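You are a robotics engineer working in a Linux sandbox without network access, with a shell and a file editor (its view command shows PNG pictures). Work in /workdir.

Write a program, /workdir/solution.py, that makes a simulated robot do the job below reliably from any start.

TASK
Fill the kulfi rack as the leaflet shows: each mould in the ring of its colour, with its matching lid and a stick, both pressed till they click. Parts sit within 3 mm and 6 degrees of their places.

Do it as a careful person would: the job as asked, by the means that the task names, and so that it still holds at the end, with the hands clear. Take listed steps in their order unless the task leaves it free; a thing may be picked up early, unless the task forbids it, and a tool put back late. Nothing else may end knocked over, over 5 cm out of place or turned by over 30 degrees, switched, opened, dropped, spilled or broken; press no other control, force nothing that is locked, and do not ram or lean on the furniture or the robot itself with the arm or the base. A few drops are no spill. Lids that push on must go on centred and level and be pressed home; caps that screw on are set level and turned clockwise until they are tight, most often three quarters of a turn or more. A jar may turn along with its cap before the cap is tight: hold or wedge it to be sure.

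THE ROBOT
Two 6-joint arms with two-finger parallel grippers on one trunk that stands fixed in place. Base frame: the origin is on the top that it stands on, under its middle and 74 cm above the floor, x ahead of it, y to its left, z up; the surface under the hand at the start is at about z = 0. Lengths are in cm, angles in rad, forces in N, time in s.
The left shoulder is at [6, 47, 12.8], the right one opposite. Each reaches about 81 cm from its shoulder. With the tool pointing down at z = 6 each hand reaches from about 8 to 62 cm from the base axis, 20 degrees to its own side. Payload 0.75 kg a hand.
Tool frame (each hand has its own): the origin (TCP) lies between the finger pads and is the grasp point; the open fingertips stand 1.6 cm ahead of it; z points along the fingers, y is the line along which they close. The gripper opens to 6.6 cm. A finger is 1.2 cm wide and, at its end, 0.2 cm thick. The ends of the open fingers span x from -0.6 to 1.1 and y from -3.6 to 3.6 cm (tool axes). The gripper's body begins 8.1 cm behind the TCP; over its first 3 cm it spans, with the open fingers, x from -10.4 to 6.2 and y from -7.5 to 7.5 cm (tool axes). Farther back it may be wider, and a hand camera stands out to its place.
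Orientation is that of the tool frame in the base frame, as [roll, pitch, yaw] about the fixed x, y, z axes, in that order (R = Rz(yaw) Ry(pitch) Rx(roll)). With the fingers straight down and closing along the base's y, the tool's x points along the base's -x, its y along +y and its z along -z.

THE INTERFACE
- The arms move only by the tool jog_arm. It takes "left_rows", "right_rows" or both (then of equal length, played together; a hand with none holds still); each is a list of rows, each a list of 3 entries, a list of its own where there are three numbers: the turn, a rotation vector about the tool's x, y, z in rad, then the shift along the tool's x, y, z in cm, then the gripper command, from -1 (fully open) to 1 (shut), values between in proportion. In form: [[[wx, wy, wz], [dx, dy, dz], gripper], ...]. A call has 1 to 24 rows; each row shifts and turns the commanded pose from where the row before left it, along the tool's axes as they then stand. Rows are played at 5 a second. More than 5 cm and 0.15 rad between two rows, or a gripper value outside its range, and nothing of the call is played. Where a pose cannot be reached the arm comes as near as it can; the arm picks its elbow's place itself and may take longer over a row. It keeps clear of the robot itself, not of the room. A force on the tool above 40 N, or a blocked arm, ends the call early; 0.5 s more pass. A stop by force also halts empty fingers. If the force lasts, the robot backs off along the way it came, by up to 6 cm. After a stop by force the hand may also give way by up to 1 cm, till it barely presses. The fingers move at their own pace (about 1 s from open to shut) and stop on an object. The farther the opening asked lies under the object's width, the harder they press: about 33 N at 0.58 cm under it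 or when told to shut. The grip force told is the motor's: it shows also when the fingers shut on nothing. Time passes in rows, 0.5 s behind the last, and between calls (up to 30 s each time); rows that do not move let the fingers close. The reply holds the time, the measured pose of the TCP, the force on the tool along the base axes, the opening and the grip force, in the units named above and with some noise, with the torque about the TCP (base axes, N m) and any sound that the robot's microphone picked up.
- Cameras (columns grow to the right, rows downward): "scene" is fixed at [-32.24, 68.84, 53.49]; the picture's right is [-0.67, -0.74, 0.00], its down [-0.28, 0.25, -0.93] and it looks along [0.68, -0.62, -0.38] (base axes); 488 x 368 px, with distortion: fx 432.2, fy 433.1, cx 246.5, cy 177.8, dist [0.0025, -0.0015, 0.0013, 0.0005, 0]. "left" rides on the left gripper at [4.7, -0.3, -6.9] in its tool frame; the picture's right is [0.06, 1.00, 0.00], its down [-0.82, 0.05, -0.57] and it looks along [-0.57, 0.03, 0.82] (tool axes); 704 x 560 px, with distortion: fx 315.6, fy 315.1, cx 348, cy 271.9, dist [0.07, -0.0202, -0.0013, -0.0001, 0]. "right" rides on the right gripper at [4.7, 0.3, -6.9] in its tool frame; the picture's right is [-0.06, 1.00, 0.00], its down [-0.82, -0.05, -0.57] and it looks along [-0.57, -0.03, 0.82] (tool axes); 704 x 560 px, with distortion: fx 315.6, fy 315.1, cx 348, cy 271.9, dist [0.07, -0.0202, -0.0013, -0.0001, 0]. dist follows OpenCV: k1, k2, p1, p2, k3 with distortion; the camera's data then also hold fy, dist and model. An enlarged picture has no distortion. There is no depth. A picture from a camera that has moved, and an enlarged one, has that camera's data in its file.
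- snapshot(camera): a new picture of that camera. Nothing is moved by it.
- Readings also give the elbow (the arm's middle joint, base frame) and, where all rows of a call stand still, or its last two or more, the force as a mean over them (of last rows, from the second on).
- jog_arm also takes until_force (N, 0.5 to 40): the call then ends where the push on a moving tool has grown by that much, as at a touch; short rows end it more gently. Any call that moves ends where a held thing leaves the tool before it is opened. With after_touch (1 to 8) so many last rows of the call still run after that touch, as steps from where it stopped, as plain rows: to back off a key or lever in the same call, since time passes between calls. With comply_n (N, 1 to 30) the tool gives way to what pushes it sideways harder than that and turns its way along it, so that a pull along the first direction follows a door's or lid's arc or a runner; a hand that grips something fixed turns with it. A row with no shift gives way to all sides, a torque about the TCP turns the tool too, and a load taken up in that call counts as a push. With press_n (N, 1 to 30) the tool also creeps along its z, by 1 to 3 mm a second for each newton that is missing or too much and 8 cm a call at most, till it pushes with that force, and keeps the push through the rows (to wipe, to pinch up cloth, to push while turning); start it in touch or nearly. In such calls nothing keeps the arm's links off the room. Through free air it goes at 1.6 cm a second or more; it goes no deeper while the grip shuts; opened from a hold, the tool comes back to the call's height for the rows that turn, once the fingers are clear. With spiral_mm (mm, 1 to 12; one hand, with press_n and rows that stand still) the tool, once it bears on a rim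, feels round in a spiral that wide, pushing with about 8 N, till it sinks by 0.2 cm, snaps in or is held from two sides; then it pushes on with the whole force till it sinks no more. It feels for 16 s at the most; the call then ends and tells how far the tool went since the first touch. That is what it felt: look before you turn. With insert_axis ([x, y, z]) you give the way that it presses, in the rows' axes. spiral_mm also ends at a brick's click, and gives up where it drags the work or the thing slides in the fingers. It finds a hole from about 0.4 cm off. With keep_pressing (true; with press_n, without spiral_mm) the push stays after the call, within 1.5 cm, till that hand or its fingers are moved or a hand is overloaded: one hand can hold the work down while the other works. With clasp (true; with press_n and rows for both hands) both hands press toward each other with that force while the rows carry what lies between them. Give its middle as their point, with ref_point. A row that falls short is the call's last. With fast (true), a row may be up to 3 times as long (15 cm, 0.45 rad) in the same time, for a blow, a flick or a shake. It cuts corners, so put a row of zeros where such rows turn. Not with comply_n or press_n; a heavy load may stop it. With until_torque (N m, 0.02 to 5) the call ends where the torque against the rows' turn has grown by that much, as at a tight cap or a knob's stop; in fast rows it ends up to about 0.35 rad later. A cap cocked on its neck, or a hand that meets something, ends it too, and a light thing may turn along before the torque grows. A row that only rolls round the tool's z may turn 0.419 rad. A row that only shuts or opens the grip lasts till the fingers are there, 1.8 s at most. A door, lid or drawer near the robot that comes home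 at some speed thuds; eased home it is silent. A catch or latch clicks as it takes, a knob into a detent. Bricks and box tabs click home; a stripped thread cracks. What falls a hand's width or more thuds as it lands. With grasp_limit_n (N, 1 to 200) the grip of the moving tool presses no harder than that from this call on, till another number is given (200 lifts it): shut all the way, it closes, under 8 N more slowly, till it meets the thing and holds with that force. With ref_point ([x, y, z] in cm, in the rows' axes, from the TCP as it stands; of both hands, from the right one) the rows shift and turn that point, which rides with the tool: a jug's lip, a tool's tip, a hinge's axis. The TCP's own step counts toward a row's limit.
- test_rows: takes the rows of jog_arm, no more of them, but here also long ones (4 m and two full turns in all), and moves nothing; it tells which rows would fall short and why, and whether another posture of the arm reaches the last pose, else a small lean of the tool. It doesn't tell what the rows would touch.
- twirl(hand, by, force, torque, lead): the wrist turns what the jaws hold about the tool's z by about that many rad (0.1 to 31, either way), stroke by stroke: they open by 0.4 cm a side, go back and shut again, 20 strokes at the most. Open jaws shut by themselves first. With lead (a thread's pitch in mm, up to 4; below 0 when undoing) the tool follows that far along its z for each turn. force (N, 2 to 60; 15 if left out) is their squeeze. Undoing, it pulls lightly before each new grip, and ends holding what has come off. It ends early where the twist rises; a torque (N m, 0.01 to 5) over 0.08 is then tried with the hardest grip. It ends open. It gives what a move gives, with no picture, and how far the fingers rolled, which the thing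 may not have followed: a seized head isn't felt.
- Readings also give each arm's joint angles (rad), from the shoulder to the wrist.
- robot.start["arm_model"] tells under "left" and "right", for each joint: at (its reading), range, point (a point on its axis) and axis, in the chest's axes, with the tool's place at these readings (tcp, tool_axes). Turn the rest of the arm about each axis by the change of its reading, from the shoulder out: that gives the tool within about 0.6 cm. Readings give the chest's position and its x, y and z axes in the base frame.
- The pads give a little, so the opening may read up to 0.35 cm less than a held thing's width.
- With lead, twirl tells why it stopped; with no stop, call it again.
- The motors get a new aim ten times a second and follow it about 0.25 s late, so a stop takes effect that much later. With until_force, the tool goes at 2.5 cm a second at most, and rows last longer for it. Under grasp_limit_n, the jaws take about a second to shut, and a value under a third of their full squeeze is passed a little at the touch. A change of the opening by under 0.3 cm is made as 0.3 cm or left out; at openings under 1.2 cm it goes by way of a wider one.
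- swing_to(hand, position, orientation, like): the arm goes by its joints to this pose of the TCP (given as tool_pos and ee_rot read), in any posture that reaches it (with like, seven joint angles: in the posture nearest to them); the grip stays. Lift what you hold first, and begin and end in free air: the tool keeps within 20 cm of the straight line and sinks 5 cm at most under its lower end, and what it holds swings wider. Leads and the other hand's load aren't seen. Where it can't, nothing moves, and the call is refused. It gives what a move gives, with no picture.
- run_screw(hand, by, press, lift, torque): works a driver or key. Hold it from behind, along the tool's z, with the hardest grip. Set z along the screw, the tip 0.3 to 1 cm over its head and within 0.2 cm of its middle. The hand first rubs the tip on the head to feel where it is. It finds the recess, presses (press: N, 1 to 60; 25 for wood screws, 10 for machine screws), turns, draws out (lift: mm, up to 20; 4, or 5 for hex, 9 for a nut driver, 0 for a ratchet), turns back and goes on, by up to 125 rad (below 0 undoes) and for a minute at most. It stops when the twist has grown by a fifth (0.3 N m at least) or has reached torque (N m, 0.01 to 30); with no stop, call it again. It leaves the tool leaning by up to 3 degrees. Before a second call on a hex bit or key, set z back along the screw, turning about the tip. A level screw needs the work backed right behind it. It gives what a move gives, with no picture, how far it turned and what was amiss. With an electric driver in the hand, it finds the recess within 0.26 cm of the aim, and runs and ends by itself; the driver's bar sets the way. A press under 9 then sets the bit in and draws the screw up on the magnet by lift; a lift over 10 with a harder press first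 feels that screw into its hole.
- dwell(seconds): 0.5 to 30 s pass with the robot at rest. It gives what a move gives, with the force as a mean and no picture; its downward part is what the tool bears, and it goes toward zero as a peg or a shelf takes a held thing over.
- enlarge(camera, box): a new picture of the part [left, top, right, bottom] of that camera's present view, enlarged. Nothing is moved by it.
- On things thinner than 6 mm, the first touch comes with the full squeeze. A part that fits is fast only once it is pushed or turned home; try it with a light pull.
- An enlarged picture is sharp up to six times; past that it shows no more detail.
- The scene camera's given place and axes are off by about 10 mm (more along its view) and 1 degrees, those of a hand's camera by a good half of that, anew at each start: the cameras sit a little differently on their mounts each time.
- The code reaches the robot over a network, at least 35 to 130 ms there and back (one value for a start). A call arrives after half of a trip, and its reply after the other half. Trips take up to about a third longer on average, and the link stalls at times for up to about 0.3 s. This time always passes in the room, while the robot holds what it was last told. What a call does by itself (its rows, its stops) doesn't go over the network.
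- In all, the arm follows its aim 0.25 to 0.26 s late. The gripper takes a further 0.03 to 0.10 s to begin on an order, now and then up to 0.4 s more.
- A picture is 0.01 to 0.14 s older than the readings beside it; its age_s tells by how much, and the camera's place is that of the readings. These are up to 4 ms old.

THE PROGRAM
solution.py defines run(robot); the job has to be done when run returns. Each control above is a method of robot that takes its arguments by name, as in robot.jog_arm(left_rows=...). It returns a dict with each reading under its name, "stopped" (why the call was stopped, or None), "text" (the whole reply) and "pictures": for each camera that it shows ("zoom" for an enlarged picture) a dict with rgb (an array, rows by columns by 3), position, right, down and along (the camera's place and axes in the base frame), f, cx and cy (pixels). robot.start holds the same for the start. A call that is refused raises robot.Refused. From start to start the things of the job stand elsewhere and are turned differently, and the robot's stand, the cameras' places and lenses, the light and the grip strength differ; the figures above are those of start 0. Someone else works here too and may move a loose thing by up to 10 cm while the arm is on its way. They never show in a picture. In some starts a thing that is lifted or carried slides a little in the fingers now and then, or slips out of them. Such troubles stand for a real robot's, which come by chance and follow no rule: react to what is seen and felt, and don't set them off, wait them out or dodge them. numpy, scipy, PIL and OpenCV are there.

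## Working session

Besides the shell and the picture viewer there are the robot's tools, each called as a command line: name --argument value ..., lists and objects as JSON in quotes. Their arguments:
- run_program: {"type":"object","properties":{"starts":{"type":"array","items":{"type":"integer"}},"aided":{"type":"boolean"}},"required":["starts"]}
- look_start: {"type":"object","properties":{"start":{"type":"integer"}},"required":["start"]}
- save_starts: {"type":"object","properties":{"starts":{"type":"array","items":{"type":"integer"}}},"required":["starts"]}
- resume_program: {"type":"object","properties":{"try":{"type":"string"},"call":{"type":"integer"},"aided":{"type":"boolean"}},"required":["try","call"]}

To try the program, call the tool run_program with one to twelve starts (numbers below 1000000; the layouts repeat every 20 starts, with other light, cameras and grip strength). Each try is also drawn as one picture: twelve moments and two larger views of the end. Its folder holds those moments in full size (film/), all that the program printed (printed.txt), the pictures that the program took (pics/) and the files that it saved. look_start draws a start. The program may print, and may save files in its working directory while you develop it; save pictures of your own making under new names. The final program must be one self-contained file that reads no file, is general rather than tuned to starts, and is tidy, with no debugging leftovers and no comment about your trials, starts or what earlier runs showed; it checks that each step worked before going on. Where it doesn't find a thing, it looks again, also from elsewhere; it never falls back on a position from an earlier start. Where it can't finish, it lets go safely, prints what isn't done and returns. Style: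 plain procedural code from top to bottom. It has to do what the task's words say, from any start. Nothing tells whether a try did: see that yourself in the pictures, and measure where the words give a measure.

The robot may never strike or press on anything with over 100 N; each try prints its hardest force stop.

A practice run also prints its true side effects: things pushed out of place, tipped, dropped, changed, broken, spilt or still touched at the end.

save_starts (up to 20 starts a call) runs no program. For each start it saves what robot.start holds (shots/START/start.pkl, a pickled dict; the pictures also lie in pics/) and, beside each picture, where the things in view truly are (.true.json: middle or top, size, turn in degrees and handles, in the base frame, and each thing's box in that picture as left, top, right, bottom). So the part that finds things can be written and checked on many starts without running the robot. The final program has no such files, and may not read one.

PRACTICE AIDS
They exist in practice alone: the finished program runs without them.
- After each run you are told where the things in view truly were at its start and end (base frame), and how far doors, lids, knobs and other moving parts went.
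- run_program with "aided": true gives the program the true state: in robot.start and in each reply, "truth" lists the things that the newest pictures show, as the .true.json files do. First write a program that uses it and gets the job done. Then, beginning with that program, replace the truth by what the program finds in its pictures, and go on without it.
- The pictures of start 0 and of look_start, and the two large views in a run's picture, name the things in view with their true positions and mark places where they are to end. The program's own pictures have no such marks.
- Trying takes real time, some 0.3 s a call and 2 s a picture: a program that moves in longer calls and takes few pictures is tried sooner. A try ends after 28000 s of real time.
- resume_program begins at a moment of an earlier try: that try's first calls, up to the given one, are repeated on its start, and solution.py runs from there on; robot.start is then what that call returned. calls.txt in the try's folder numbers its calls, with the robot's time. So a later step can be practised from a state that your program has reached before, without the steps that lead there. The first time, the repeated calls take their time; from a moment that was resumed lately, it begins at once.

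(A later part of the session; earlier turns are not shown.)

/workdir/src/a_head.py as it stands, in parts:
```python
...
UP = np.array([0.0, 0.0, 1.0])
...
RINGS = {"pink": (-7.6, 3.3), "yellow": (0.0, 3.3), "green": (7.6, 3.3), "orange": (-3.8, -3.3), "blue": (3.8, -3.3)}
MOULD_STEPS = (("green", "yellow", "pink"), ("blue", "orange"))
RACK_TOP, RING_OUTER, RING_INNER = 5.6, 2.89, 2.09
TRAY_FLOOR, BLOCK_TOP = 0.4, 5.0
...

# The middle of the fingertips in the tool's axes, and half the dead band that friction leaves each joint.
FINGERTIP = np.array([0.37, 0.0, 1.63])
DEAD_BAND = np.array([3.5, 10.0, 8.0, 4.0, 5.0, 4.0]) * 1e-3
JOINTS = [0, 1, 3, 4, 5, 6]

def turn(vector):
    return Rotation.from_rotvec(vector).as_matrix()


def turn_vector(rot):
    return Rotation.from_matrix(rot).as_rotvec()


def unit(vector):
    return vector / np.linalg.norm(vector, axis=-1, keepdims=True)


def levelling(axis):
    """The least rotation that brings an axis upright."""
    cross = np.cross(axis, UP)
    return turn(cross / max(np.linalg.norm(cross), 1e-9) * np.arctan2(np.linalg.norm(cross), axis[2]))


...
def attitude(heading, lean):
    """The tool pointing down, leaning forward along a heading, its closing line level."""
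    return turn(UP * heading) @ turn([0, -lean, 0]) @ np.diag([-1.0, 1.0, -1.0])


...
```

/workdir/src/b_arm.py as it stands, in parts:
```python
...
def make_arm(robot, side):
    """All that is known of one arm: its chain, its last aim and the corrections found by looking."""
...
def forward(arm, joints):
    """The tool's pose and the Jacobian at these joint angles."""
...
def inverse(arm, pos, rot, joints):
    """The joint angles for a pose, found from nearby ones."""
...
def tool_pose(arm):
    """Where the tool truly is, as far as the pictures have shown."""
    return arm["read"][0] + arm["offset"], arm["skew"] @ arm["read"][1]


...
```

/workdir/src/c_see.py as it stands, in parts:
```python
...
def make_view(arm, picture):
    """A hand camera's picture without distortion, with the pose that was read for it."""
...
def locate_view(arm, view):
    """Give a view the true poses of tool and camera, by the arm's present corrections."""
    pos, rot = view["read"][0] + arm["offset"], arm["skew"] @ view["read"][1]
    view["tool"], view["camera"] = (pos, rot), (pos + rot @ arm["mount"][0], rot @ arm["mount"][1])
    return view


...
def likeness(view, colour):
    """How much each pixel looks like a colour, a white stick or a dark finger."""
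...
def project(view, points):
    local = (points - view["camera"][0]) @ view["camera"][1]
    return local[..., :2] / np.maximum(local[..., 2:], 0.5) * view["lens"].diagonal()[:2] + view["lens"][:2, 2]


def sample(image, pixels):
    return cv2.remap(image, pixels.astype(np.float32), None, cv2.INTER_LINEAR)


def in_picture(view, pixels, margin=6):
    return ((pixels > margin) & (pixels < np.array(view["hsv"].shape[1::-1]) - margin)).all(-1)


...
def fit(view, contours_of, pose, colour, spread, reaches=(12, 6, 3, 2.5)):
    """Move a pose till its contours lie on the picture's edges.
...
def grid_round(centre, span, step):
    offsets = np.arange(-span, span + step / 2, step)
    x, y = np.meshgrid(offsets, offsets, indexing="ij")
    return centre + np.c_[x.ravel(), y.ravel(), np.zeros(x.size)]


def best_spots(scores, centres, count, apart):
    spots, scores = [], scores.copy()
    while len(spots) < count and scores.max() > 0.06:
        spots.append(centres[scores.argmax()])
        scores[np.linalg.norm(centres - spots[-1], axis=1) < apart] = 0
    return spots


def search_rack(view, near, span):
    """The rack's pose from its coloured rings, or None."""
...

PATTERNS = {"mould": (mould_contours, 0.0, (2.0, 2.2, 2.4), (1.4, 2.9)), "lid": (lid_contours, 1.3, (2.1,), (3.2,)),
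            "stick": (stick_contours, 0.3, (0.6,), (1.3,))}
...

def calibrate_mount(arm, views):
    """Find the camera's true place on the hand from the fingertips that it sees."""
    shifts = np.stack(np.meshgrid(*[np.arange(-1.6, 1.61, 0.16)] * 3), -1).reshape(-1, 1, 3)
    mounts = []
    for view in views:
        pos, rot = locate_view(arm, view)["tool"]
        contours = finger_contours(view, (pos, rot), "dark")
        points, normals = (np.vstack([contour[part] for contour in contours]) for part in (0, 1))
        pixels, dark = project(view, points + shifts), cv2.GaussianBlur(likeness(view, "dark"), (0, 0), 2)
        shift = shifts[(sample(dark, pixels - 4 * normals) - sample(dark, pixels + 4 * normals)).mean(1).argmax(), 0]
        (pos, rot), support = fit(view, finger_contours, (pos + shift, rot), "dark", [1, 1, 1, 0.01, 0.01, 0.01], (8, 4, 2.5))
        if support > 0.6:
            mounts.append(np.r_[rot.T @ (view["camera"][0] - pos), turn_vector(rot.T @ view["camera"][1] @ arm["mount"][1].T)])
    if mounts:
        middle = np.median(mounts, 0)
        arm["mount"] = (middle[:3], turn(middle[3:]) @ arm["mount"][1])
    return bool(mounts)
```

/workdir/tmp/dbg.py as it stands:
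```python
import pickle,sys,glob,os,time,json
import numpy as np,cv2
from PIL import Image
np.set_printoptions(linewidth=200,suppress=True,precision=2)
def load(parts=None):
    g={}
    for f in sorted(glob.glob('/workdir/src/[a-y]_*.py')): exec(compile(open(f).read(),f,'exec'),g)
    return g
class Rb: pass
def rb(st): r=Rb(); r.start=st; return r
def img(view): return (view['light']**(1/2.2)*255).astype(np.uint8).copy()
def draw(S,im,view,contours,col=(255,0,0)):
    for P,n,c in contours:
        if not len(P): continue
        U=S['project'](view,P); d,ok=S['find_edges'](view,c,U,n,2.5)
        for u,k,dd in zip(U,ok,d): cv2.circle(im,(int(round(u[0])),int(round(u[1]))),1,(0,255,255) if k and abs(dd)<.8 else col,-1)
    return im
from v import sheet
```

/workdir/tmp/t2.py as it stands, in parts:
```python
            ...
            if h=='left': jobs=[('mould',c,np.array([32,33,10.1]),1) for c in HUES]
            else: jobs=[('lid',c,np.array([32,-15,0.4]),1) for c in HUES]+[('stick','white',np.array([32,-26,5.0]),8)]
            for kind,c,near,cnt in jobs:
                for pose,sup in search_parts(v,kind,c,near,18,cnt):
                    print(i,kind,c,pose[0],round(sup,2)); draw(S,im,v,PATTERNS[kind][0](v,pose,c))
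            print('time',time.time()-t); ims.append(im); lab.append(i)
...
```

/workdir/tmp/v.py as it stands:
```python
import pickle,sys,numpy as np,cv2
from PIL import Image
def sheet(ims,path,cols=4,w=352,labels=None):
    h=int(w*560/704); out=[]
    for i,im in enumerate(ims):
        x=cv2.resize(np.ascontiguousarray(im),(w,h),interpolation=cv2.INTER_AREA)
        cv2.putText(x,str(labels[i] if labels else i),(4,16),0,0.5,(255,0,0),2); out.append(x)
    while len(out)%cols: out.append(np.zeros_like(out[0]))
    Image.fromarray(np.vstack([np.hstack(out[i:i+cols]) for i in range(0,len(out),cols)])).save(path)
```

View /workdir/tmp/a.png

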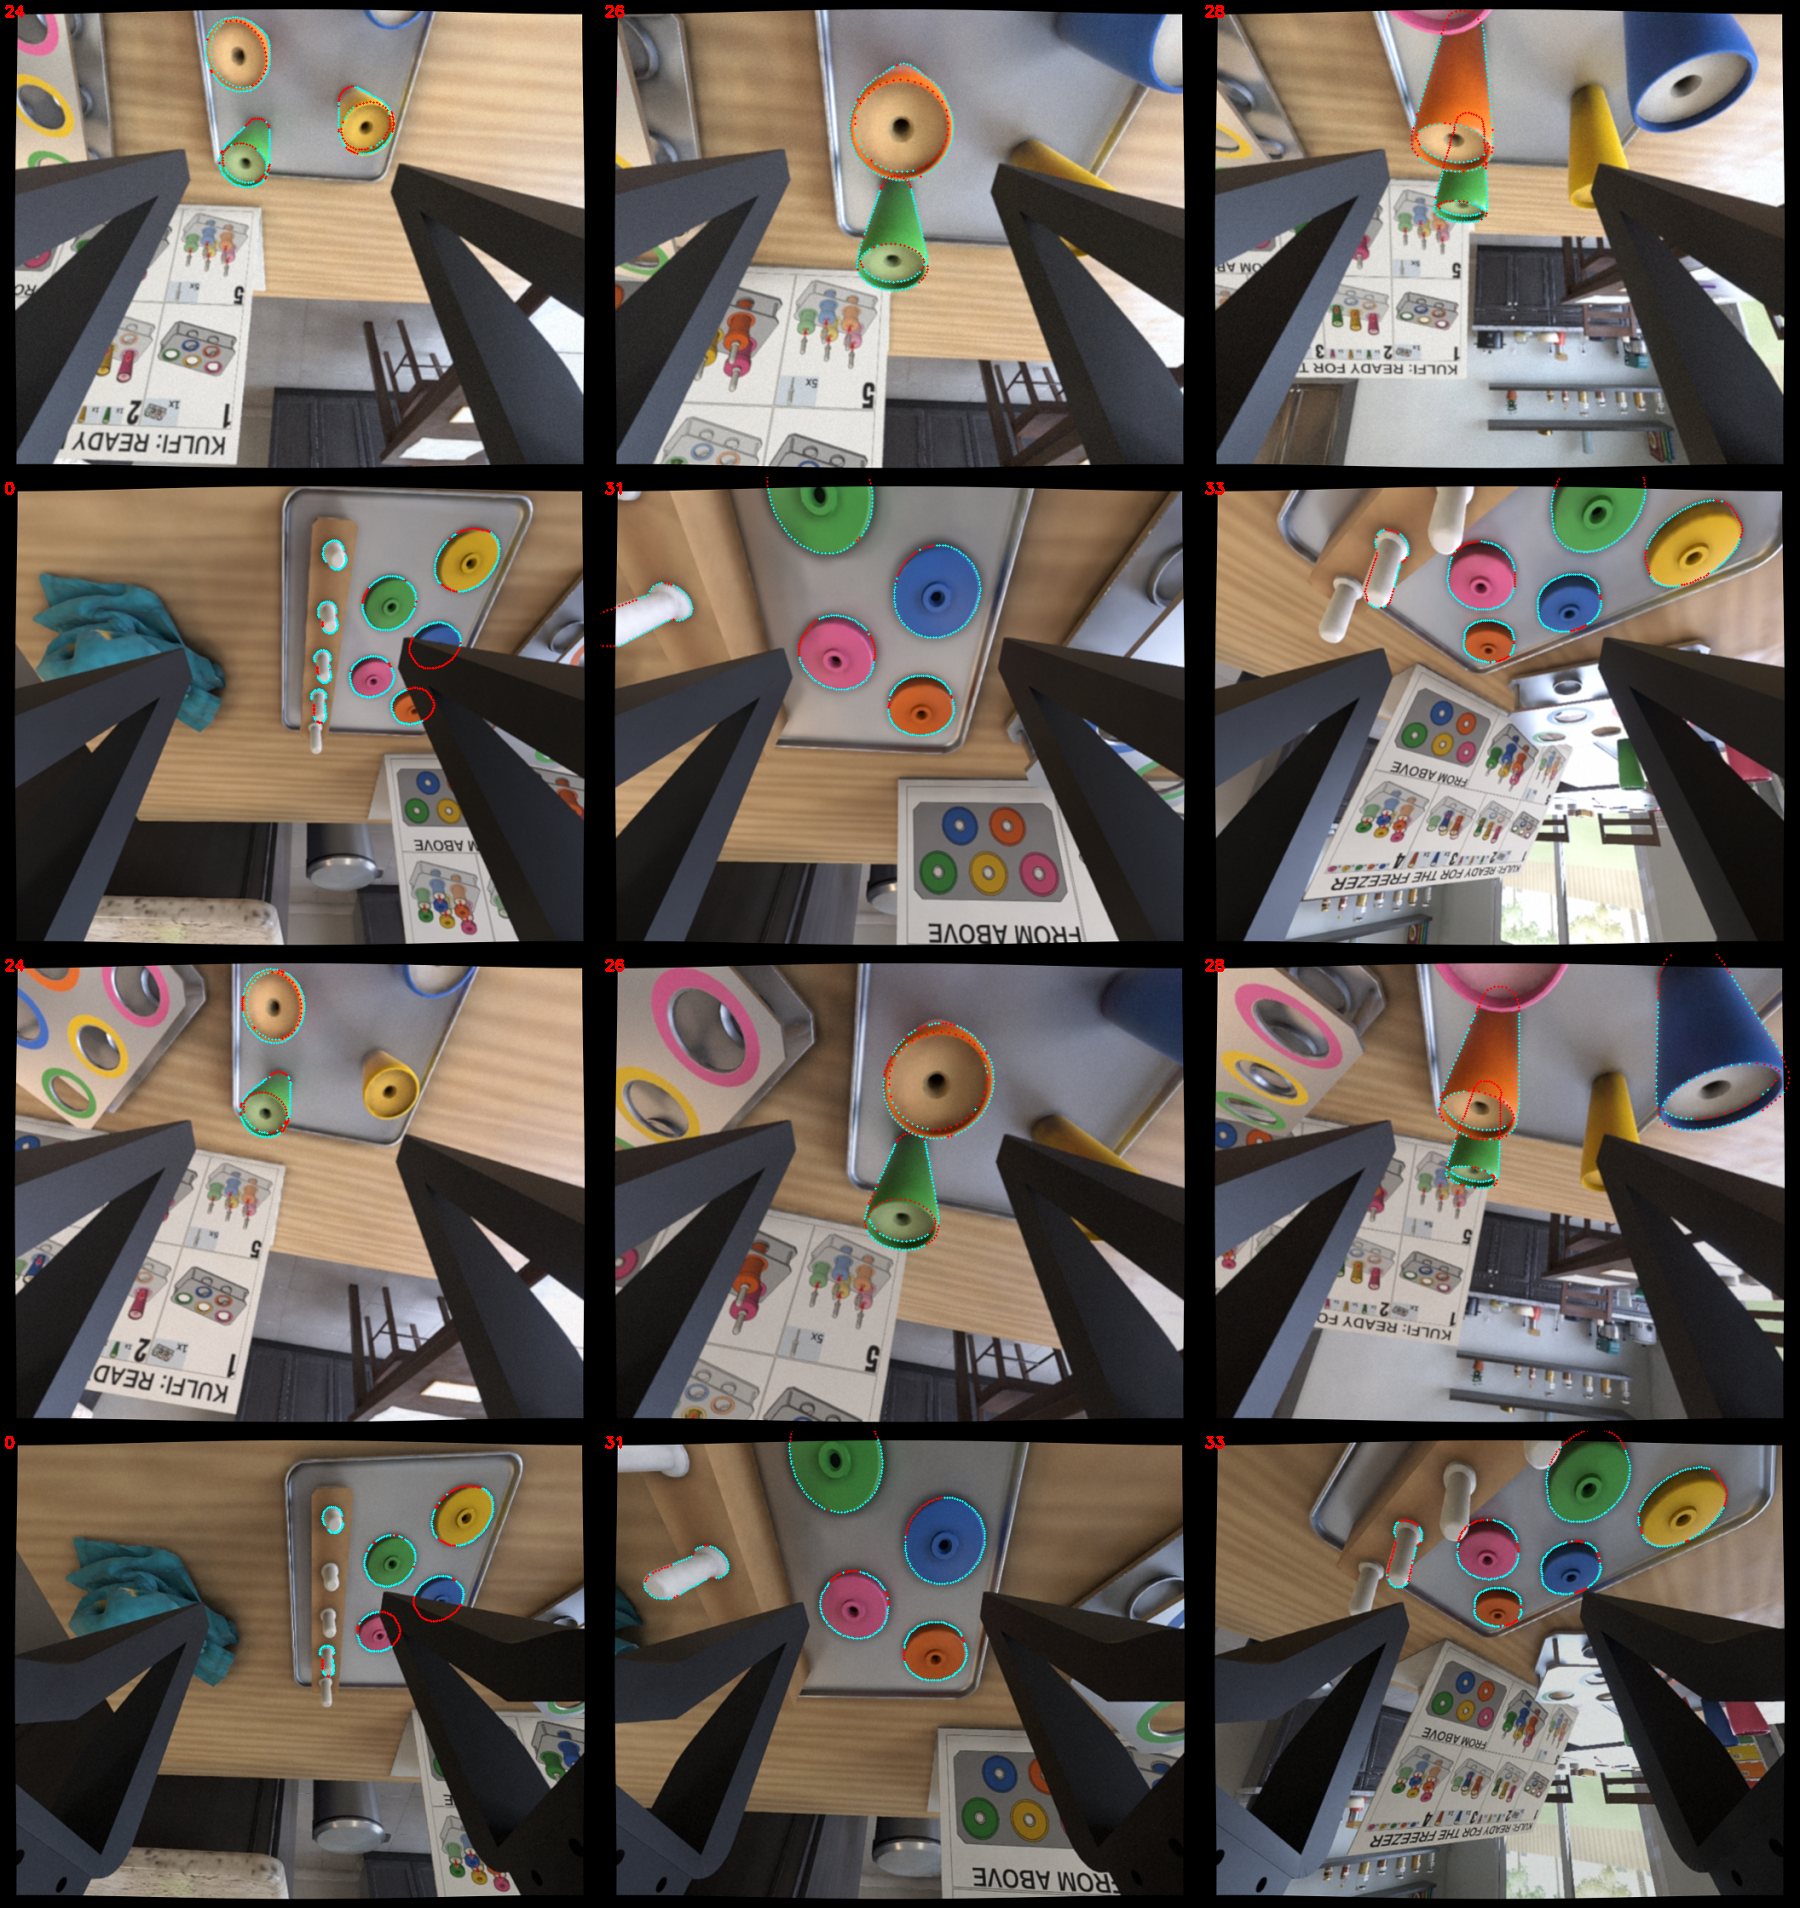

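```bash
cd /workdir; python3 - <<'E'
import re
s=open('src/c_see.py').read()
a=s.index('PATTERNS = {'); b=s.index('def calibrate_mount')
new='''OUTLINES = {"mould": mould_contours, "lid": lid_contours, "stick": stick_contours}


def search_parts(view, kind, colour, near, span, count=3):
    """Upright parts of one kind and colour round a place and at its height, as (pose, support), the best first."""
    like = cv2.GaussianBlur(likeness(view, colour), (0, 0), 1.0)
    inner, outer = cv2.dilate(like, np.ones((3, 3))), like
    centres, scores = [near[None]], [np.zeros(1)]
    for middle in grid_round(near, 3 * np.ceil(span / 3 - 0.5), 3.0):
        if in_picture(view, project(view, middle), -40):
            points, normals = (np.vstack(column)[::2] for column in list(zip(*OUTLINES[kind](view, (middle, EYE), colour)))[:2])
            centres.append(grid_round(middle, 1.375, 0.25))
            pixels = project(view, points + (centres[-1] - middle)[:, None])
            step = sample(inner, pixels - 2.5 * normals) - sample(outer, pixels + 3.5 * normals)
            scores.append((step * in_picture(view, pixels)).mean(1))
    found = []
    for spot in best_spots(np.concatenate(scores), np.vstack(centres), count, 2.0):
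        pose, support = fit(view, OUTLINES[kind], (spot, EYE), colour, [1, 1, 0.5, 0.01, 0.01, 1e-4])
        if support > 0.4 and abs(pose[0][2] - near[2]) < 1.5:
            found.append((pose, support))
    return sorted(found, key=lambda item: -item[1])


'''
open('src/c_see.py','w').write(s[:a]+new+s[b:])
E
sed -i 's/PATTERNS\[kind\]\[0\]/OUTLINES[kind]/; s/\[32,-26,5.0\]/[32,-26,4.85]/' tmp/t2.py; python3 tmp/t2.py | grep -v '^\['
```

```text
24 mould yellow [38.13 40.91  9.65] 0.53
24 mould green [42.65 30.57  9.93] 0.67
24 mould orange [34.16 30.24 10.05] 0.82
time 0.5439157485961914
26 mould green [42.24 30.78  9.99] 0.7
26 mould orange [33.72 30.36 10.  ] 0.76
time 0.4876081943511963
28 mould yellow [37.68 40.87  9.72] 0.51
28 mould green [42.41 30.61 10.01] 0.52
28 mould orange [33.77 30.4  10.11] 0.75
28 mould blue [28.86 40.65  9.69] 0.41
time 0.5621852874755859
0 lid pink [ 38.7  -16.8    0.52] 0.96
0 lid yellow [26.14 -9.21  0.32] 0.7
0 lid green [ 29.77 -16.04   0.49] 0.88
0 lid orange [ 43.58 -10.77   0.48] 0.54
0 lid blue [34.95 -9.9   0.18] 0.45
0 stick white [ 24.21 -22.3    4.79] 1.0
0 stick white [ 29.01 -22.73   4.82] 0.89
0 stick white [ 43.54 -23.99   4.85] 0.88
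0 stick white [ 33.91 -23.15   4.74] 0.87
0 stick white [ 38.78 -23.56   4.76] 0.75
0 stick white [49.79 -8.06  4.9 ] 0.42
time 0.5716605186462402
31 lid pink [ 38.51 -16.54   0.24] 0.69
31 lid green [ 29.59 -15.79  -0.31] 0.5
31 lid orange [ 43.44 -10.62   0.33] 0.94
31 lid blue [34.8  -9.67 -0.03] 0.82
31 stick white [ 33.4  -23.21   4.67] 0.56
time 0.4047560691833496
33 lid pink [ 38.97 -16.56   0.23] 0.78
33 lid yellow [26.41 -8.89  0.31] 0.65
33 lid green [ 30.07 -15.57   0.06] 0.56
33 lid orange [ 43.98 -10.57   0.22] 0.88
33 lid blue [35.17 -9.73  0.29] 0.88
33 stick white [ 43.68 -23.9    4.58] 0.51
33 stick white [ 38.86 -23.39   4.54] 0.48
time 0.41541004180908203
24 mould green [40.78 31.25  9.98] 0.58
24 mould orange [32.45 31.57 10.18] 0.79
time 0.5605692863464355
26 mould green [41.52 31.02 10.02] 0.66
26 mould orange [33.16 31.49 10.09] 0.66
time 0.4808812141418457
28 mould yellow [38.5  41.57 10.64] 0.41
28 mould green [42.49 30.96 10.48] 0.5
28 mould orange [33.74 31.21 10.55] 0.62
28 mould blue [29.59 41.85 10.56] 0.56
time 0.5556578636169434
0 lid pink [ 38.26 -16.13   0.45] 0.54
0 lid yellow [25.27 -9.33  0.28] 0.65
0 lid green [ 29.31 -15.91   0.38] 0.91
0 lid blue [34.02 -9.55  0.29] 0.49
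0 stick white [ 24.09 -22.49   4.66] 1.0
0 stick white [ 28.96 -22.63   4.59] 0.95
0 stick white [ 33.81 -22.77   4.67] 0.89
0 stick white [ 43.6  -23.02   4.68] 0.86
0 stick white [ 38.7  -22.9    4.72] 0.8
time 0.5954062938690186
31 lid pink [ 38.19 -15.94  -0.29] 0.75
31 lid green [ 28.98 -15.63  -0.44] 0.58
31 lid orange [42.45 -9.65  0.26] 0.92
31 lid blue [33.82 -9.21 -0.24] 0.78
31 stick white [ 33.21 -22.72   4.66] 0.76
time 0.4154176712036133
33 lid pink [ 38.58 -16.1    0.47] 0.72
33 lid yellow [25.56 -9.25  0.45] 0.78
33 lid green [ 29.62 -15.71   0.29] 0.65
33 lid orange [43.14 -9.93  0.57] 0.83
33 lid blue [34.33 -9.58  0.52] 0.78
33 stick white [ 43.74 -23.1    5.1 ] 0.5
33 stick white [ 38.92 -22.89   4.83] 0.47
33 stick white [ 33.92 -22.75   4.91] 0.43
time 0.43761730194091797
```

```bash
cd /workdir; python3 - <<'E'
s=open('src/a_head.py').read()
s=s.replace('''# The middle of the fingertips''','''# For each kind of part: its height where it waits and its radius and top from there; where it is gripped,
# along the fingers and up the part; its width there; how far the fingers open for it; its height when carried.
PARTS = {
    "mould": {"rest": 10.1, "radius": 2.25, "top": 0.0, "pad": 0.6, "grip": -0.6, "width": 4.5, "open": 6.6, "carry": 23.3},
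    "lid": {"rest": 0.4, "radius": 2.6, "top": 1.9, "pad": 1.2, "grip": 0.85, "width": 5.2, "open": 6.6, "carry": 14.5},
    "stick": {"rest": 4.8, "radius": 0.85, "top": 4.5, "pad": 0.9, "grip": 1.8, "width": 1.2, "open": 3.6, "carry": 18.8},
}

# The middle of the fingertips''')
open('src/a_head.py','w').write(s)
E
cat > src/d_plan.py <<'E'

# ---------------------------------------------------------------- planning

def ring_place(scene, colour, height=RACK_TOP):
    pos, rot = scene["rack"]
    return pos + rot @ [*RINGS[colour], height - RACK_TOP]


def bearing(arm, place):
    """The heading and the level distance from an arm's shoulder to a place."""
    way = place[:2] - arm["points"][1][:2]
    return np.arctan2(way[1], way[0]), np.linalg.norm(way)


def along(heading):
    return np.array([np.cos(heading), np.sin(heading), 0.0])


def grasp_pose(kind, place, rot):
    """The tool's pose that has an upright part at this place between the pads."""
    return place + UP * PARTS[kind]["grip"] - rot @ [FINGERTIP[0], 0, PARTS[kind]["pad"]], rot


def least_lean(arm, place):
    """How far the tool must lean away from the shoulder to bring its TCP to a place."""
    distance, height = bearing(arm, place)[1], place[2] - arm["points"][1][2]
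    for lean in np.radians(np.arange(0, 62, 2)):
        if np.hypot(distance - HAND_LENGTH * np.sin(lean), height + HAND_LENGTH * np.cos(lean)) < WRIST_REACH:
            break
    return lean


def obstacles(scene, spared):
    """Upright cylinders (x, y, radius, top) round all that stands on the table, but for the part at one place."""
    pos, rot = scene["rack"]
    rows = [(*(pos + rot @ [x, y, 0])[:2], 4.6, RACK_TOP) for x in (-7.6, -2.5, 2.5, 7.6) for y in (-3.3, 3.3)]
    rows += [(*place[:2], 3.0, BLOCK_TOP) for place in scene["block"]]
    for kind in PARTS:
        rows += [(*place[:2], PARTS[kind]["radius"], place[2] + PARTS[kind]["top"])
                 for place in scene[kind].values() if np.linalg.norm(place[:2] - spared[:2]) > 1.5]
    # The robot's post, and whatever lies beyond the parts: the leaflet ahead, other things to the right.
    far, right = max(x + radius for x, _, radius, _ in rows), min(y - radius for _, y, radius, _ in rows)
    return np.array(rows + [(0, 0, 7, 40), (far + 201, 0, 200, 10), (far + 204, 0, 200, 20), (30, right - 204, 200, 8)])


def hand_points(opening):
    """Points on the gripper's body, its camera and its fingers, in the tool's axes."""
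    body = [(x, y, z) for x in np.linspace(-10.4, 6.2, 8) for y in np.linspace(-7.5, 7.5, 7) for z in (-8.1, -11.1, -14)]
    fingers = [(x + slope * back, side * (opening / 2 + 0.2 + 0.457 * back), FINGERTIP[2] - back)
               for x, slope in ((0.87, 0.194), (-0.13, -0.338)) for side in (-1, 1) for back in np.arange(0, 8.5)]
    return np.array(body + fingers + [(5.5, y, -6.5) for y in (-1.5, 0, 1.5)])


def clearance(pose, opening, cylinders):
    points = (hand_points(opening) @ pose[1].T + pose[0])[:, None]
    aside = np.linalg.norm(points[..., :2] - cylinders[:, :2], axis=2) - cylinders[:, 2]
    return np.maximum(aside, points[..., 2] - cylinders[:, 3]).min()


def follow(arm, joints, poses):
    """Lead the joints along straight lines through poses; returns them and their least margin to limits and a straight wrist."""
    margin = np.inf
    for pos, rot in poses:
        start, facing, _ = forward(arm, joints)
        spin = turn_vector(rot @ facing.T)
        count = int(2 + np.linalg.norm(pos - start) / 6 + np.linalg.norm(spin) / 0.3)
        for share in np.arange(1, count + 1) / count:
            aim = start + share * (pos - start)
            joints = inverse(arm, aim, turn(share * spin) @ facing, joints)
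            margin = min(margin, (joints - arm["range"][:, 0]).min(), (arm["range"][:, 1] - joints).min(), joints[4] - 0.15)
            if margin < 0 or np.linalg.norm(forward(arm, joints)[0] - aim) > 0.1:
                return joints, -1.0
    return joints, margin


def route_to(arm, pose):
    """Poses that lead the empty hand to a pose: straight, or with the tool upright on the way."""
    if follow(arm, arm["joints"], [pose])[1] > 0.05:
        return [pose]
    route = []
    for pos, _ in (tool_pose(arm), pose):
        heading, distance = bearing(arm, pos)
        route.append((pos - along(heading) * max(0, distance - 42), attitude(heading, 0)))
    return route + [pose]


def carry_route(arm, kind, target, lean):
    """Poses that bring a part over its target, the last stretch straight away from the shoulder."""
    heading, over = bearing(arm, target)[0], np.array([*target[:2], PARTS[kind]["carry"]])
    return [grasp_pose(kind, over - back * along(heading), attitude(heading, lean)) for back in (8, 0)]


def plan_grasp(arm, scene, kind, place, target):
    """The tool's attitude for taking a part so that it can be set down upright at the target, or None."""
    lean = max(least_lean(arm, grasp_pose(kind, np.array([*spot[:2], PARTS[kind]["carry"]]), attitude(bearing(arm, spot)[0], 0.5))[0])
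               for spot in (place, target))
    radial, cylinders = bearing(arm, place)[0], obstacles(scene, place)
    options = []
    for more in (0.0, 0.12, 0.24):
        for swing in np.radians(np.arange(-140, 141, 10)):
            rot = attitude(radial + swing, lean + more)
            room = clearance(grasp_pose(kind, place, rot), PARTS[kind]["open"], cylinders)
            options.append((min(room, 2.0) - 0.3 * abs(swing) - 4 * more, room, swing, lean + more))
    for _, room, swing, lean in sorted(options, reverse=True):
        rot = attitude(radial + swing, lean)
        low, high = grasp_pose(kind, place, rot), grasp_pose(kind, np.array([*place[:2], PARTS[kind]["carry"]]), rot)
        upright = inverse(arm, high[0], attitude(radial, 0), arm["zero"] + [radial - arm["zero"][0], 0, 0, 0, 0, 0])
        if room > 0.2 and follow(arm, upright, [high, low, high] + carry_route(arm, kind, target, lean))[1] > 0.12:
            return rot, lean
    return None
E
sed -i 's/^JOINTS = \[0, 1, 3, 4, 5, 6\]/JOINTS = [0, 1, 3, 4, 5, 6]\nHAND_LENGTH, WRIST_REACH = 20.0, 58.8/' src/a_head.py
cat > tmp/t3.py <<'E'
import sys; sys.path.insert(0,'tmp')
from dbg import *
S=load(); globals().update(S)
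def truth(n):
    T={}
    for c in ('scene','left','right'):
        for t in json.load(open(f'shots/{n}/pics/000_{c}.true.json'))['things']: T[t['name']+str(t['centre'])]=t
    sc={'mould':{},'lid':{},'stick':{}}
    for t in T.values():
        nm=t['name']; c=t['centre']
        if nm=='kulfi rack': sc['rack']=(np.array([c[0],c[1],5.6]),turn(UP*np.radians(t['yaw'])))
        elif nm.endswith('kulfi mould'): sc['mould'][nm.split()[0]]=np.array([c[0],c[1],10.1])
        elif nm.endswith('lid'): sc['lid'][nm.split()[0]]=np.array([c[0],c[1],0.4])
        elif 'stick' in nm: sc['stick'][len(sc['stick'])]=np.array([c[0],c[1],4.8])
    sc['block']=list(sc['stick'].values())
    return sc
if __name__=='__main__':
  for n in range(20):
    st=pickle.load(open(f'shots/{n}/start.pkl','rb')); sc=truth(n)
    if 'rack' not in sc: print(n,'no rack'); continue
    L,R=make_arm(rb(st),'left'),make_arm(rb(st),'right'); out=[]; t0=time.time()
    if n==0: print(L['points'],L['zero'],L['range'],R['zero'])
    def do(arm,kind,key,col,z):
        place=sc[kind][key]; tg=ring_place(sc,col,z); p=plan_grasp(arm,sc,kind,place,tg)
        if p is None: out.append(f'{kind[0]}{col[0]}:NONE')
        else:
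            rot,lean=p; hd=np.degrees(np.arctan2(-rot[0,1],rot[1,1])); room=clearance(grasp_pose(kind,place,rot),PARTS[kind]['open'],obstacles(sc,place))
            high=grasp_pose(kind,np.array([*place[:2],PARTS[kind]['carry']]),rot); rt=route_to(arm,high)
            cr=carry_route(arm,kind,tg,lean)
            q,m=follow(arm,arm['joints'],rt+cr+[cr[0]]); 
            if m>0: arm['joints']=q; arm['read']=cr[0]
            sc[kind][key]=tg
            r2=clearance(grasp_pose(kind,tg,cr[1][1]),PARTS[kind]['width']+.8,obstacles(sc,tg))
            out.append(f'{kind[0]}{col[0]}:{np.degrees(lean):.0f}/{hd:.0f}/{room:.1f}/{r2:.1f}'+('*' if len(rt)>1 else '')+('!' if m<0 else ''))
        sc[kind][key]=tg
    far=lambda arm,cs: sorted(cs,key=lambda c:-bearing(arm,ring_place(sc,c))[1])
    for g in MOULD_STEPS:
        for c in far(L,g):
            if c in sc['mould']: do(L,'mould',c,c,10.0)
    out.append('\n  ')
    for c in far(R,RINGS):
        if c in sc['lid']: do(R,'lid',c,c,9.0)
    out.append('\n  ')
    for c,k in zip(far(R,RINGS),sorted(sc['stick'],key=lambda k:sc['stick'][k][0])): do(R,'stick',k,c,10.9)
    print(n,' '.join(out),round(time.time()-t0))
E
python3 tmp/t3.py
```

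```text
[[ 6.02 47.01  8.  ]
 [ 6.02 47.01 12.8 ]
 [10.6  47.   43.04]
 [30.18 46.95 47.13]
 [39.97 46.92 49.17]
 [39.8  46.95 38.69]] [ 0.   -0.05  1.41 -0.    1.79  0.  ] [[-3.05  3.05]
 [-1.82  1.22]
 [ 0.03  3.11]
 [-3.05  3.05]
 [-1.83  2.2 ]
 [-3.05  3.05]] [ 0.64 -0.18  1.53 -0.    1.8   0.64]
0 mg:14/-1/1.9/-0.2 mp:10/-52/2.3/2.7 my:10/-32/3.5/1.2 mb:0/-42/5.4/2.1 mo:0/-50/5.9/1.4 
   lo:0/-178/0.8/1.4* lp:0/98/0.9/0.8 lb:0/50/2.6/1.2 ly:0/-18/2.0/0.7 lg:7/-83/1.9/1.4 
   so:8/41/0.8/2.9 sp:2/35/0.9/2.8 sb:0/30/0.9/1.8 sy:0/27/0.9/2.6 sg:0/94/0.9/2.5 1
1 mg:18/-25/3.4/0.3 my:0/-11/3.4/2.5 mp:0/-40/2.5/2.4 mb:18/-14/4.5/1.3 mo:2/-31/7.9/1.3 
   lg:40/-87/0.8/0.9 ly:34/12/2.6/1.0 lp:30/-97/1.3/0.9 lb:20/13/2.7/1.0 lo:14/25/1.5/0.8 
   sg:46/34/0.7/2.5 sy:40/67/0.7/2.5 sp:36/51/0.7/2.6 sb:26/36/0.7/2.6 so:20/32/0.7/3.1 1
2 mg:4/-164/2.1/-1.3 my:0/-10/3.4/2.8 mp:0/-41/2.4/2.8 mb:0/-14/3.5/1.4 mo:0/-31/4.9/1.4 
   lp:40/-88/0.9/1.1 ly:38/-7/2.2/0.9 lg:38/-87/0.8/0.9 lo:22/4/2.4/1.2 lb:20/82/2.4/0.9 
   sp:46/33/0.7/2.6 sy:44/26/0.7/2.7 sg:44/20/0.7/2.7 so:28/35/0.7/2.8 sb:26/31/0.7/3.1 1
3 mp:0/-41/2.4/-1.9 my:0/-10/3.4/1.4 mg:0/-164/2.1/1.4 mo:0/-31/5.3/1.4 mb:0/-14/11.0/1.4 
   lo:46/-36/0.9/0.9 lp:40/-78/1.2/1.1 lb:32/-88/1.8/1.0 ly:26/-8/2.4/1.0 lg:12/-89/2.3/1.7 
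   so:52/-9/0.8/2.3 sp:46/24/0.7/2.5 sb:38/58/0.7/2.5 sy:32/34/0.7/2.5 sg:18/10/0.8/3.3 1
4 mp:16/-47/2.7/2.7 my:0/-18/2.8/2.1 mg:0/-100/1.0/1.6 mo:20/-37/4.0/0.9 mb:6/-25/9.3/-1.1 
   lg:38/-92/1.0/1.1 lb:34/-1/2.1/0.9 ly:18/79/2.5/1.2 lo:16/0/0.8/1.0 lp:7/-92/1.9/2.5 
   sg:42/36/0.7/2.8 sb:40/49/0.7/2.7 sy:24/34/0.7/2.8 so:24/29/0.7/2.9 sp:6/86/0.8/3.2 1
5 mp:14/-44/2.7/2.7 my:0/-12/3.4/2.8 mg:0/-136/2.4/2.7 mo:12/-33/4.7/0.1 mb:0/-17/12.2/-0.7 
   lb:40/11/0.8/1.1 lg:36/-59/1.6/0.9 lo:24/4/0.9/1.0 ly:20/81/2.2/0.9 lp:4/-88/1.6/1.7 
   sb:46/31/0.7/2.5 sg:42/24/0.7/2.7 so:30/39/0.7/2.7 sy:26/34/0.7/2.7 sp:12/101/0.6/3.3 1
6 mp:0/-42/2.4/2.8 my:0/-11/3.4/1.8 mg:0/-95/1.4/1.4 mo:0/-31/5.4/1.4 mb:0/-16/10.4/1.4 
   lo:30/16/1.1/1.4 lb:30/14/1.1/0.9 lp:14/-86/1.6/1.2 lg:14/-86/2.3/1.2 ly:12/63/2.4/1.0 
   so:36/64/0.7/2.7 sb:36/57/0.7/2.7 sp:20/42/0.7/2.8 sg:20/37/0.7/1.9 sy:20/3/0.7/3.0 1
7 mg:0/-164/2.4/2.8 my:0/-10/3.4/2.8 mp:0/-41/2.4/2.4 mb:0/-14/3.5/1.4 mo:0/-31/3.9/1.4 
   lp:46/-46/0.6/1.4 lo:28/5/1.5/1.2 ly:26/83/1.5/0.9 lb:10/44/2.1/1.3 lg:10/-86/1.7/1.0 
   sp:52/6/0.7/2.3 so:34/49/0.7/2.9 sy:34/43/0.7/2.8 sb:16/38/0.8/2.9 sg:16/94/0.5/2.9 1
8 mg:28/-25/2.9/2.7 my:18/-11/3.0/1.0 mp:10/-41/3.0/-0.6 mb:8/-14/3.8/1.6 mo:0/-31/8.7/1.4 
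   lp:NONE lo:38/3/0.9/0.9 ly:32/-9/2.4/1.0 lb:18/81/2.4/1.1 lg:12/-89/2.3/0.8 
   sp:60/-10/0.8/1.1 so:44/23/0.7/2.6 sy:38/18/0.7/2.5 sb:24/33/0.7/2.6 sg:20/30/0.7/3.1 1
9 mp:6/-43/2.4/2.7 my:0/-11/3.4/2.8 mg:7/-15/2.2/2.7 mo:0/-32/5.6/1.4 mb:0/-17/11.4/1.4 
   lb:30/22/1.2/1.0 lg:22/-70/1.9/1.1 lo:27/24/1.4/1.3 ly:10/61/2.7/1.1 lp:0/92/1.1/0.9 
   sb:36/57/0.7/2.4 sg:28/42/0.7/2.5 so:26/37/0.7/2.6 sy:16/33/0.8/2.8 sp:8/101/0.5/2.9 1
10 mp:0/-41/2.4/2.8 my:0/-10/3.4/1.4 mg:0/-154/2.1/1.4 mo:0/-31/4.5/2.4 mb:0/-14/11.3/1.4 
   lg:46/-36/0.6/1.4 lb:28/5/1.9/1.3 ly:28/24/2.1/0.9 lp:10/-85/2.2/1.2 lo:24/7/2.4/0.9 
   sg:52/-8/0.8/2.3 sb:34/46/0.7/2.9 sy:34/41/0.7/2.8 sp:18/37/0.8/2.9 so:16/94/0.5/3.0 1
11 mp:8/-41/2.8/2.7 my:0/-10/3.4/2.8 mg:7/-14/2.3/2.7 mo:0/-31/5.3/1.4 mb:0/-14/12.6/1.4 
   lb:32/22/1.0/0.9 lo:26/25/0.9/1.0 lg:20/-79/1.9/1.1 ly:12/62/2.4/0.9 lp:6/-87/1.8/0.8 
   sb:38/59/0.7/2.5 so:32/43/0.7/2.6 sg:26/39/0.7/2.6 sy:18/35/0.8/2.7 sp:21/12/0.7/3.1 1
12 mg:14/-24/3.6/-0.1 my:0/-10/3.4/1.6 mp:0/-41/2.4/2.8 mb:6/-14/3.8/1.5 mo:0/-31/4.5/1.4 
   lp:48/-36/0.3/0.8 ly:42/-7/2.4/1.0 lg:38/-87/1.0/1.0 lo:26/15/2.1/1.0 lb:22/23/2.0/0.9 
   sp:54/-7/0.8/2.0 sy:48/-4/0.7/2.5 sg:44/21/0.7/2.6 so:34/36/0.7/2.6 sb:28/32/0.7/3.1 1
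13 mg:0/-7/1.8/1.6 my:0/-12/3.4/2.8 mp:0/-40/3.3/2.5 mb:0/-13/3.4/1.4 mo:0/-32/7.2/1.4 
   lp:32/-86/1.3/1.0 ly:28/-7/2.5/0.9 lg:26/-87/1.6/0.9 lo:19/6/1.2/1.1 lb:8/44/2.2/0.9 
   sp:38/62/0.7/2.7 sy:34/46/0.7/2.6 sg:32/41/0.7/2.8 so:18/37/0.8/2.7 sb:23/13/0.7/3.1 1
14 mp:0/-41/2.4/2.8 my:0/-10/3.4/1.4 mg:0/-94/1.5/1.4 mo:8/-31/4.6/1.4 mb:0/-14/10.6/-1.9 
   lg:44/-38/0.4/0.9 lb:32/2/1.7/1.0 ly:22/82/2.0/1.2 lo:19/4/0.7/1.2 lp:9/-88/2.0/0.9 
   sg:50/-8/0.7/2.4 sb:38/54/0.7/2.5 sy:30/39/0.7/2.5 so:18/34/0.8/2.7 sp:10/100/0.8/2.9 1
15 mp:16/-40/2.9/1.2 my:0/-12/3.4/2.7 mg:0/-96/1.6/2.4 mo:0/-31/4.8/-0.7 mb:0/-14/9.3/1.4 
   lb:30/93/1.1/1.2 lo:30/25/1.4/0.9 lg:16/-78/1.8/1.1 ly:12/63/2.3/0.9 lp:12/-87/2.3/0.9 
   sb:36/62/0.7/2.6 so:36/55/0.7/2.8 sg:22/39/0.7/2.7 sy:20/35/0.7/2.9 sp:20/11/0.7/2.9 1
16 mp:6/-41/2.7/2.7 my:0/-10/3.4/2.8 mg:0/-94/1.5/2.8 mo:0/-31/4.6/1.4 mb:0/-14/10.5/1.4 
   lb:36/14/0.8/1.0 lg:30/-67/2.0/1.0 lo:22/5/0.9/1.0 ly:16/64/2.0/0.9 lp:9/-87/2.1/1.6 
   sb:42/33/0.7/2.4 sg:36/56/0.7/2.5 so:28/40/0.7/2.5 sy:22/36/0.7/2.6 sp:10/92/0.4/2.9 1
17 mp:0/-28/3.4/2.4 my:0/-3/2.8/1.4 mg:0/-100/1.6/1.4 mo:0/-23/4.0/1.4 mb:0/-1/8.5/1.4 
   lo:32/8/0.8/0.9 lb:28/86/1.3/1.0 lp:20/-83/1.2/1.1 ly:12/106/2.4/0.9 lg:8/-73/2.0/0.8 
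   so:38/73/0.7/2.5 sb:34/47/0.7/2.6 sp:26/41/0.7/2.6 sy:20/7/0.7/2.7 1
18 mp:0/-43/2.5/2.8 my:0/-12/3.4/1.4 mg:0/-137/2.2/1.4 mo:0/-33/5.1/1.4 mb:0/-15/11.7/1.4 
   lo:34/23/0.7/1.0 lp:24/-88/1.5/1.3 lb:24/82/1.6/1.3 ly:14/92/2.4/1.3 lg:11/-88/2.0/1.0 
   so:40/73/0.7/2.4 sp:30/46/0.7/2.5 sb:30/40/0.7/2.5 sy:20/35/0.7/2.7 sg:10/101/0.6/2.4 1
19 mg:0/-153/2.0/2.8 my:0/-17/3.1/1.4 mp:0/-50/2.6/0.9 mb:0/-19/3.4/2.4 mo:0/-39/5.5/1.4 
   lg:32/-84/0.9/1.2 ly:22/27/2.4/1.1 lp:14/-85/1.6/-1.4 lb:12/56/2.0/1.1 lo:NONE 
   sg:38/68/0.7/2.4 sy:28/49/0.7/2.5 sp:20/43/0.7/-2.1 sb:18/37/0.8/2.7 so:8/93/0.6/2.6 1
```

```bash
cd /workdir; ls runs/007_start8/film runs/006_start1/film; python3 - <<'E'
from PIL import Image
import glob,numpy as np
fs=sorted(glob.glob('runs/007_start8/film/*'))
ims=[Image.open(f).convert('RGB') for f in fs]; print([i.size for i in ims])
sel=[ims[i].resize((800,600)) for i in (3,8,-2,-1)]
Image.fromarray(np.vstack([np.hstack(sel[:2]),np.hstack(sel[2:])])).save('tmp/a.png')
E
```

```text
runs/006_start1/film:
00_0s.png
01_0s.png
02_6s.png
03_6s.png
04_6s.png
05_12s.png
06_12s.png
07_19s.png
08_19s.png
09_19s.png
10_22s.png
11_22s.png

runs/007_start8/film:
00_0s.png
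01_6s.png
02_17s.png
03_23s.png
04_29s.png
05_34s.png
06_45s.png
07_51s.png
08_57s.png
09_62s.png
10_73s.png
11_77s.png
[(640, 400), (640, 400), (640, 400), (640, 400), (640, 400), (640, 400), (640, 400), (640, 400), (640, 400), (640, 400), (640, 400), (640, 400)]
```

View /workdir/tmp/a.png

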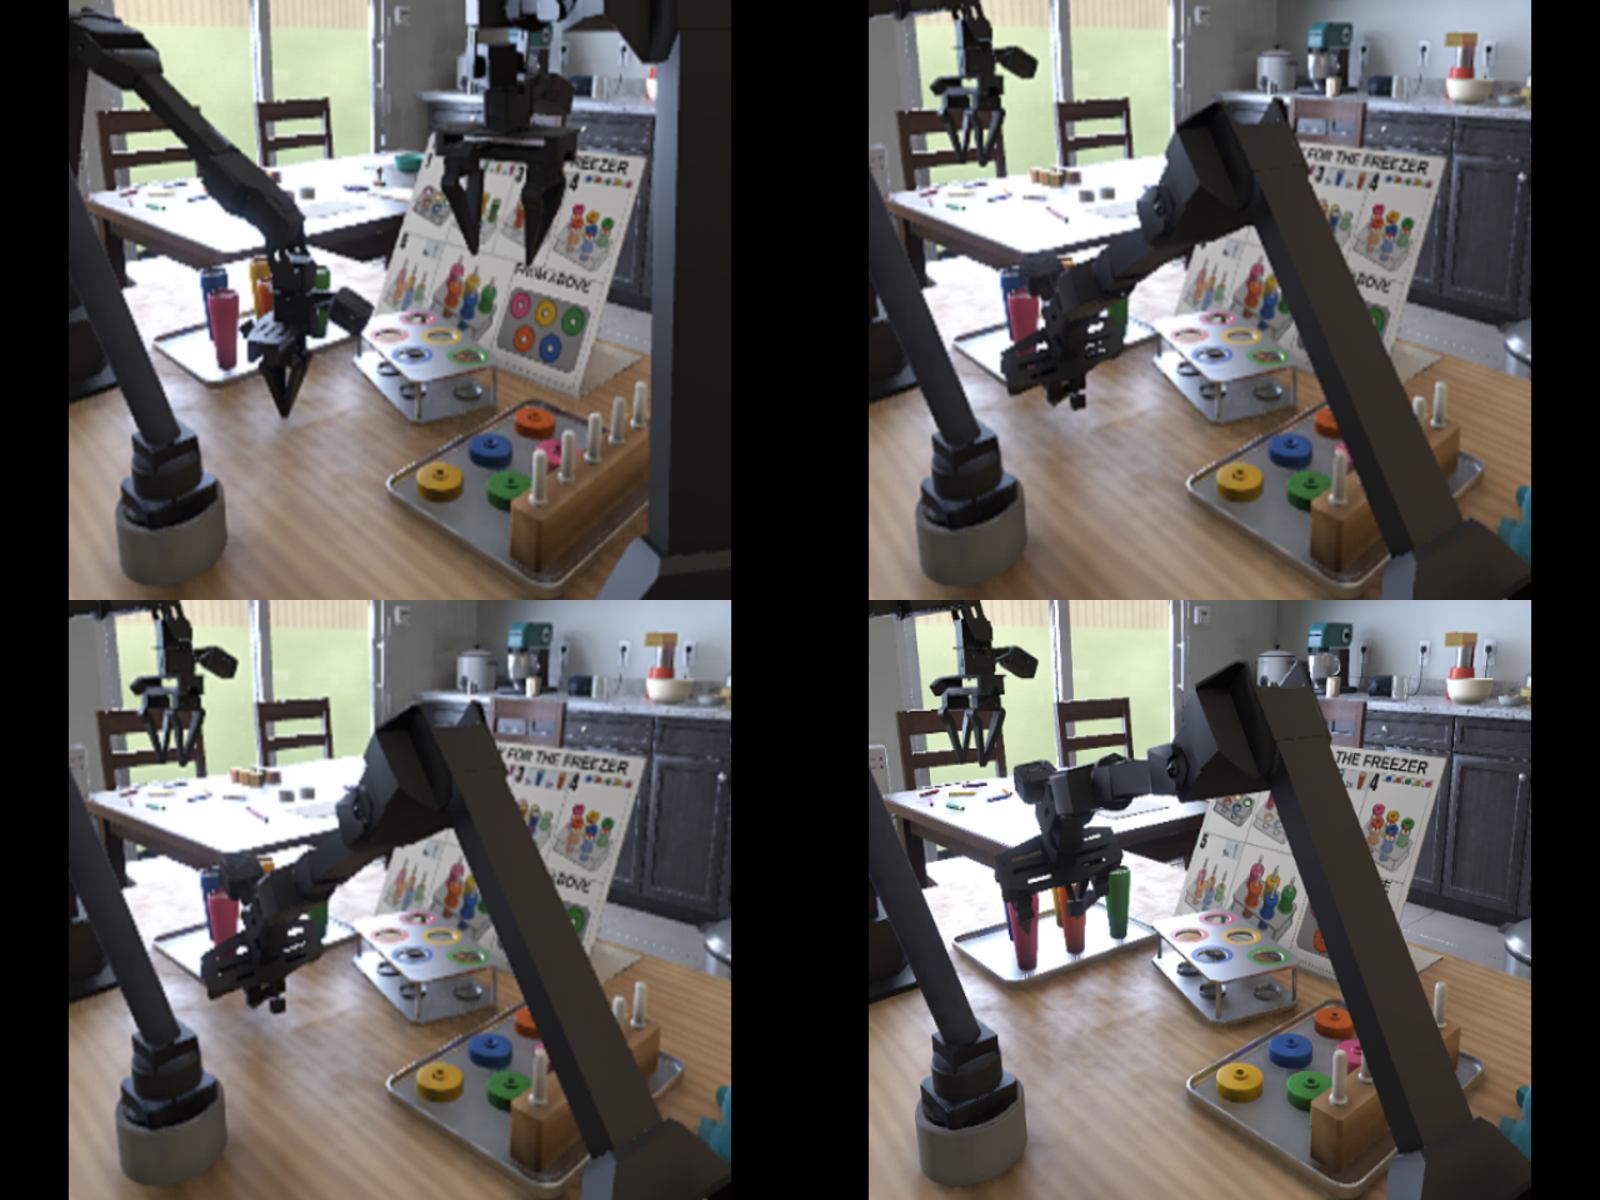

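```bash
cd /workdir; cat > tmp/t4.py <<'E'
import sys; sys.path.insert(0,'tmp')
from dbg import *
S=load(); globals().update(S)
st,log=pickle.load(open(f'runs/005_start1/log.pkl','rb')); h='left';cal=14
arm=make_arm(rb(st),h)
arm['width']=log[cal]['r'][h+'_gripper_width']; v=make_view(arm,log[cal]['pic']); calibrate_mount(arm,[v])
r=search_rack(locate_view(arm,v),[33,5],16)
arm['skew']=levelling(r[1][:,2]); r=search_rack(locate_view(arm,v),[33,5],16); arm['offset']=UP*(5.6-r[0][2])
def tri(obs):
    A=np.zeros((3,3));b=np.zeros(3)
    for i,u in obs:
        v=make_view(arm,log[i]['pic']); d=unit(v['camera'][1]@np.linalg.solve(v['lens'],[u[0]*704/600,u[1]*704/600,1])); M=EYE-np.outer(d,d); A+=M; b+=M@v['camera'][0]
    return np.linalg.solve(A,b)
print(tri([(24,(262,208)),(26,(291,276)),(28,(276,182))]),tri([(24,(238,457)),(28,(268,377))]))
E
python3 tmp/t4.py
```

```text
[54.26 31.43 -0.06] [67.61 32.66 26.2 ]
```

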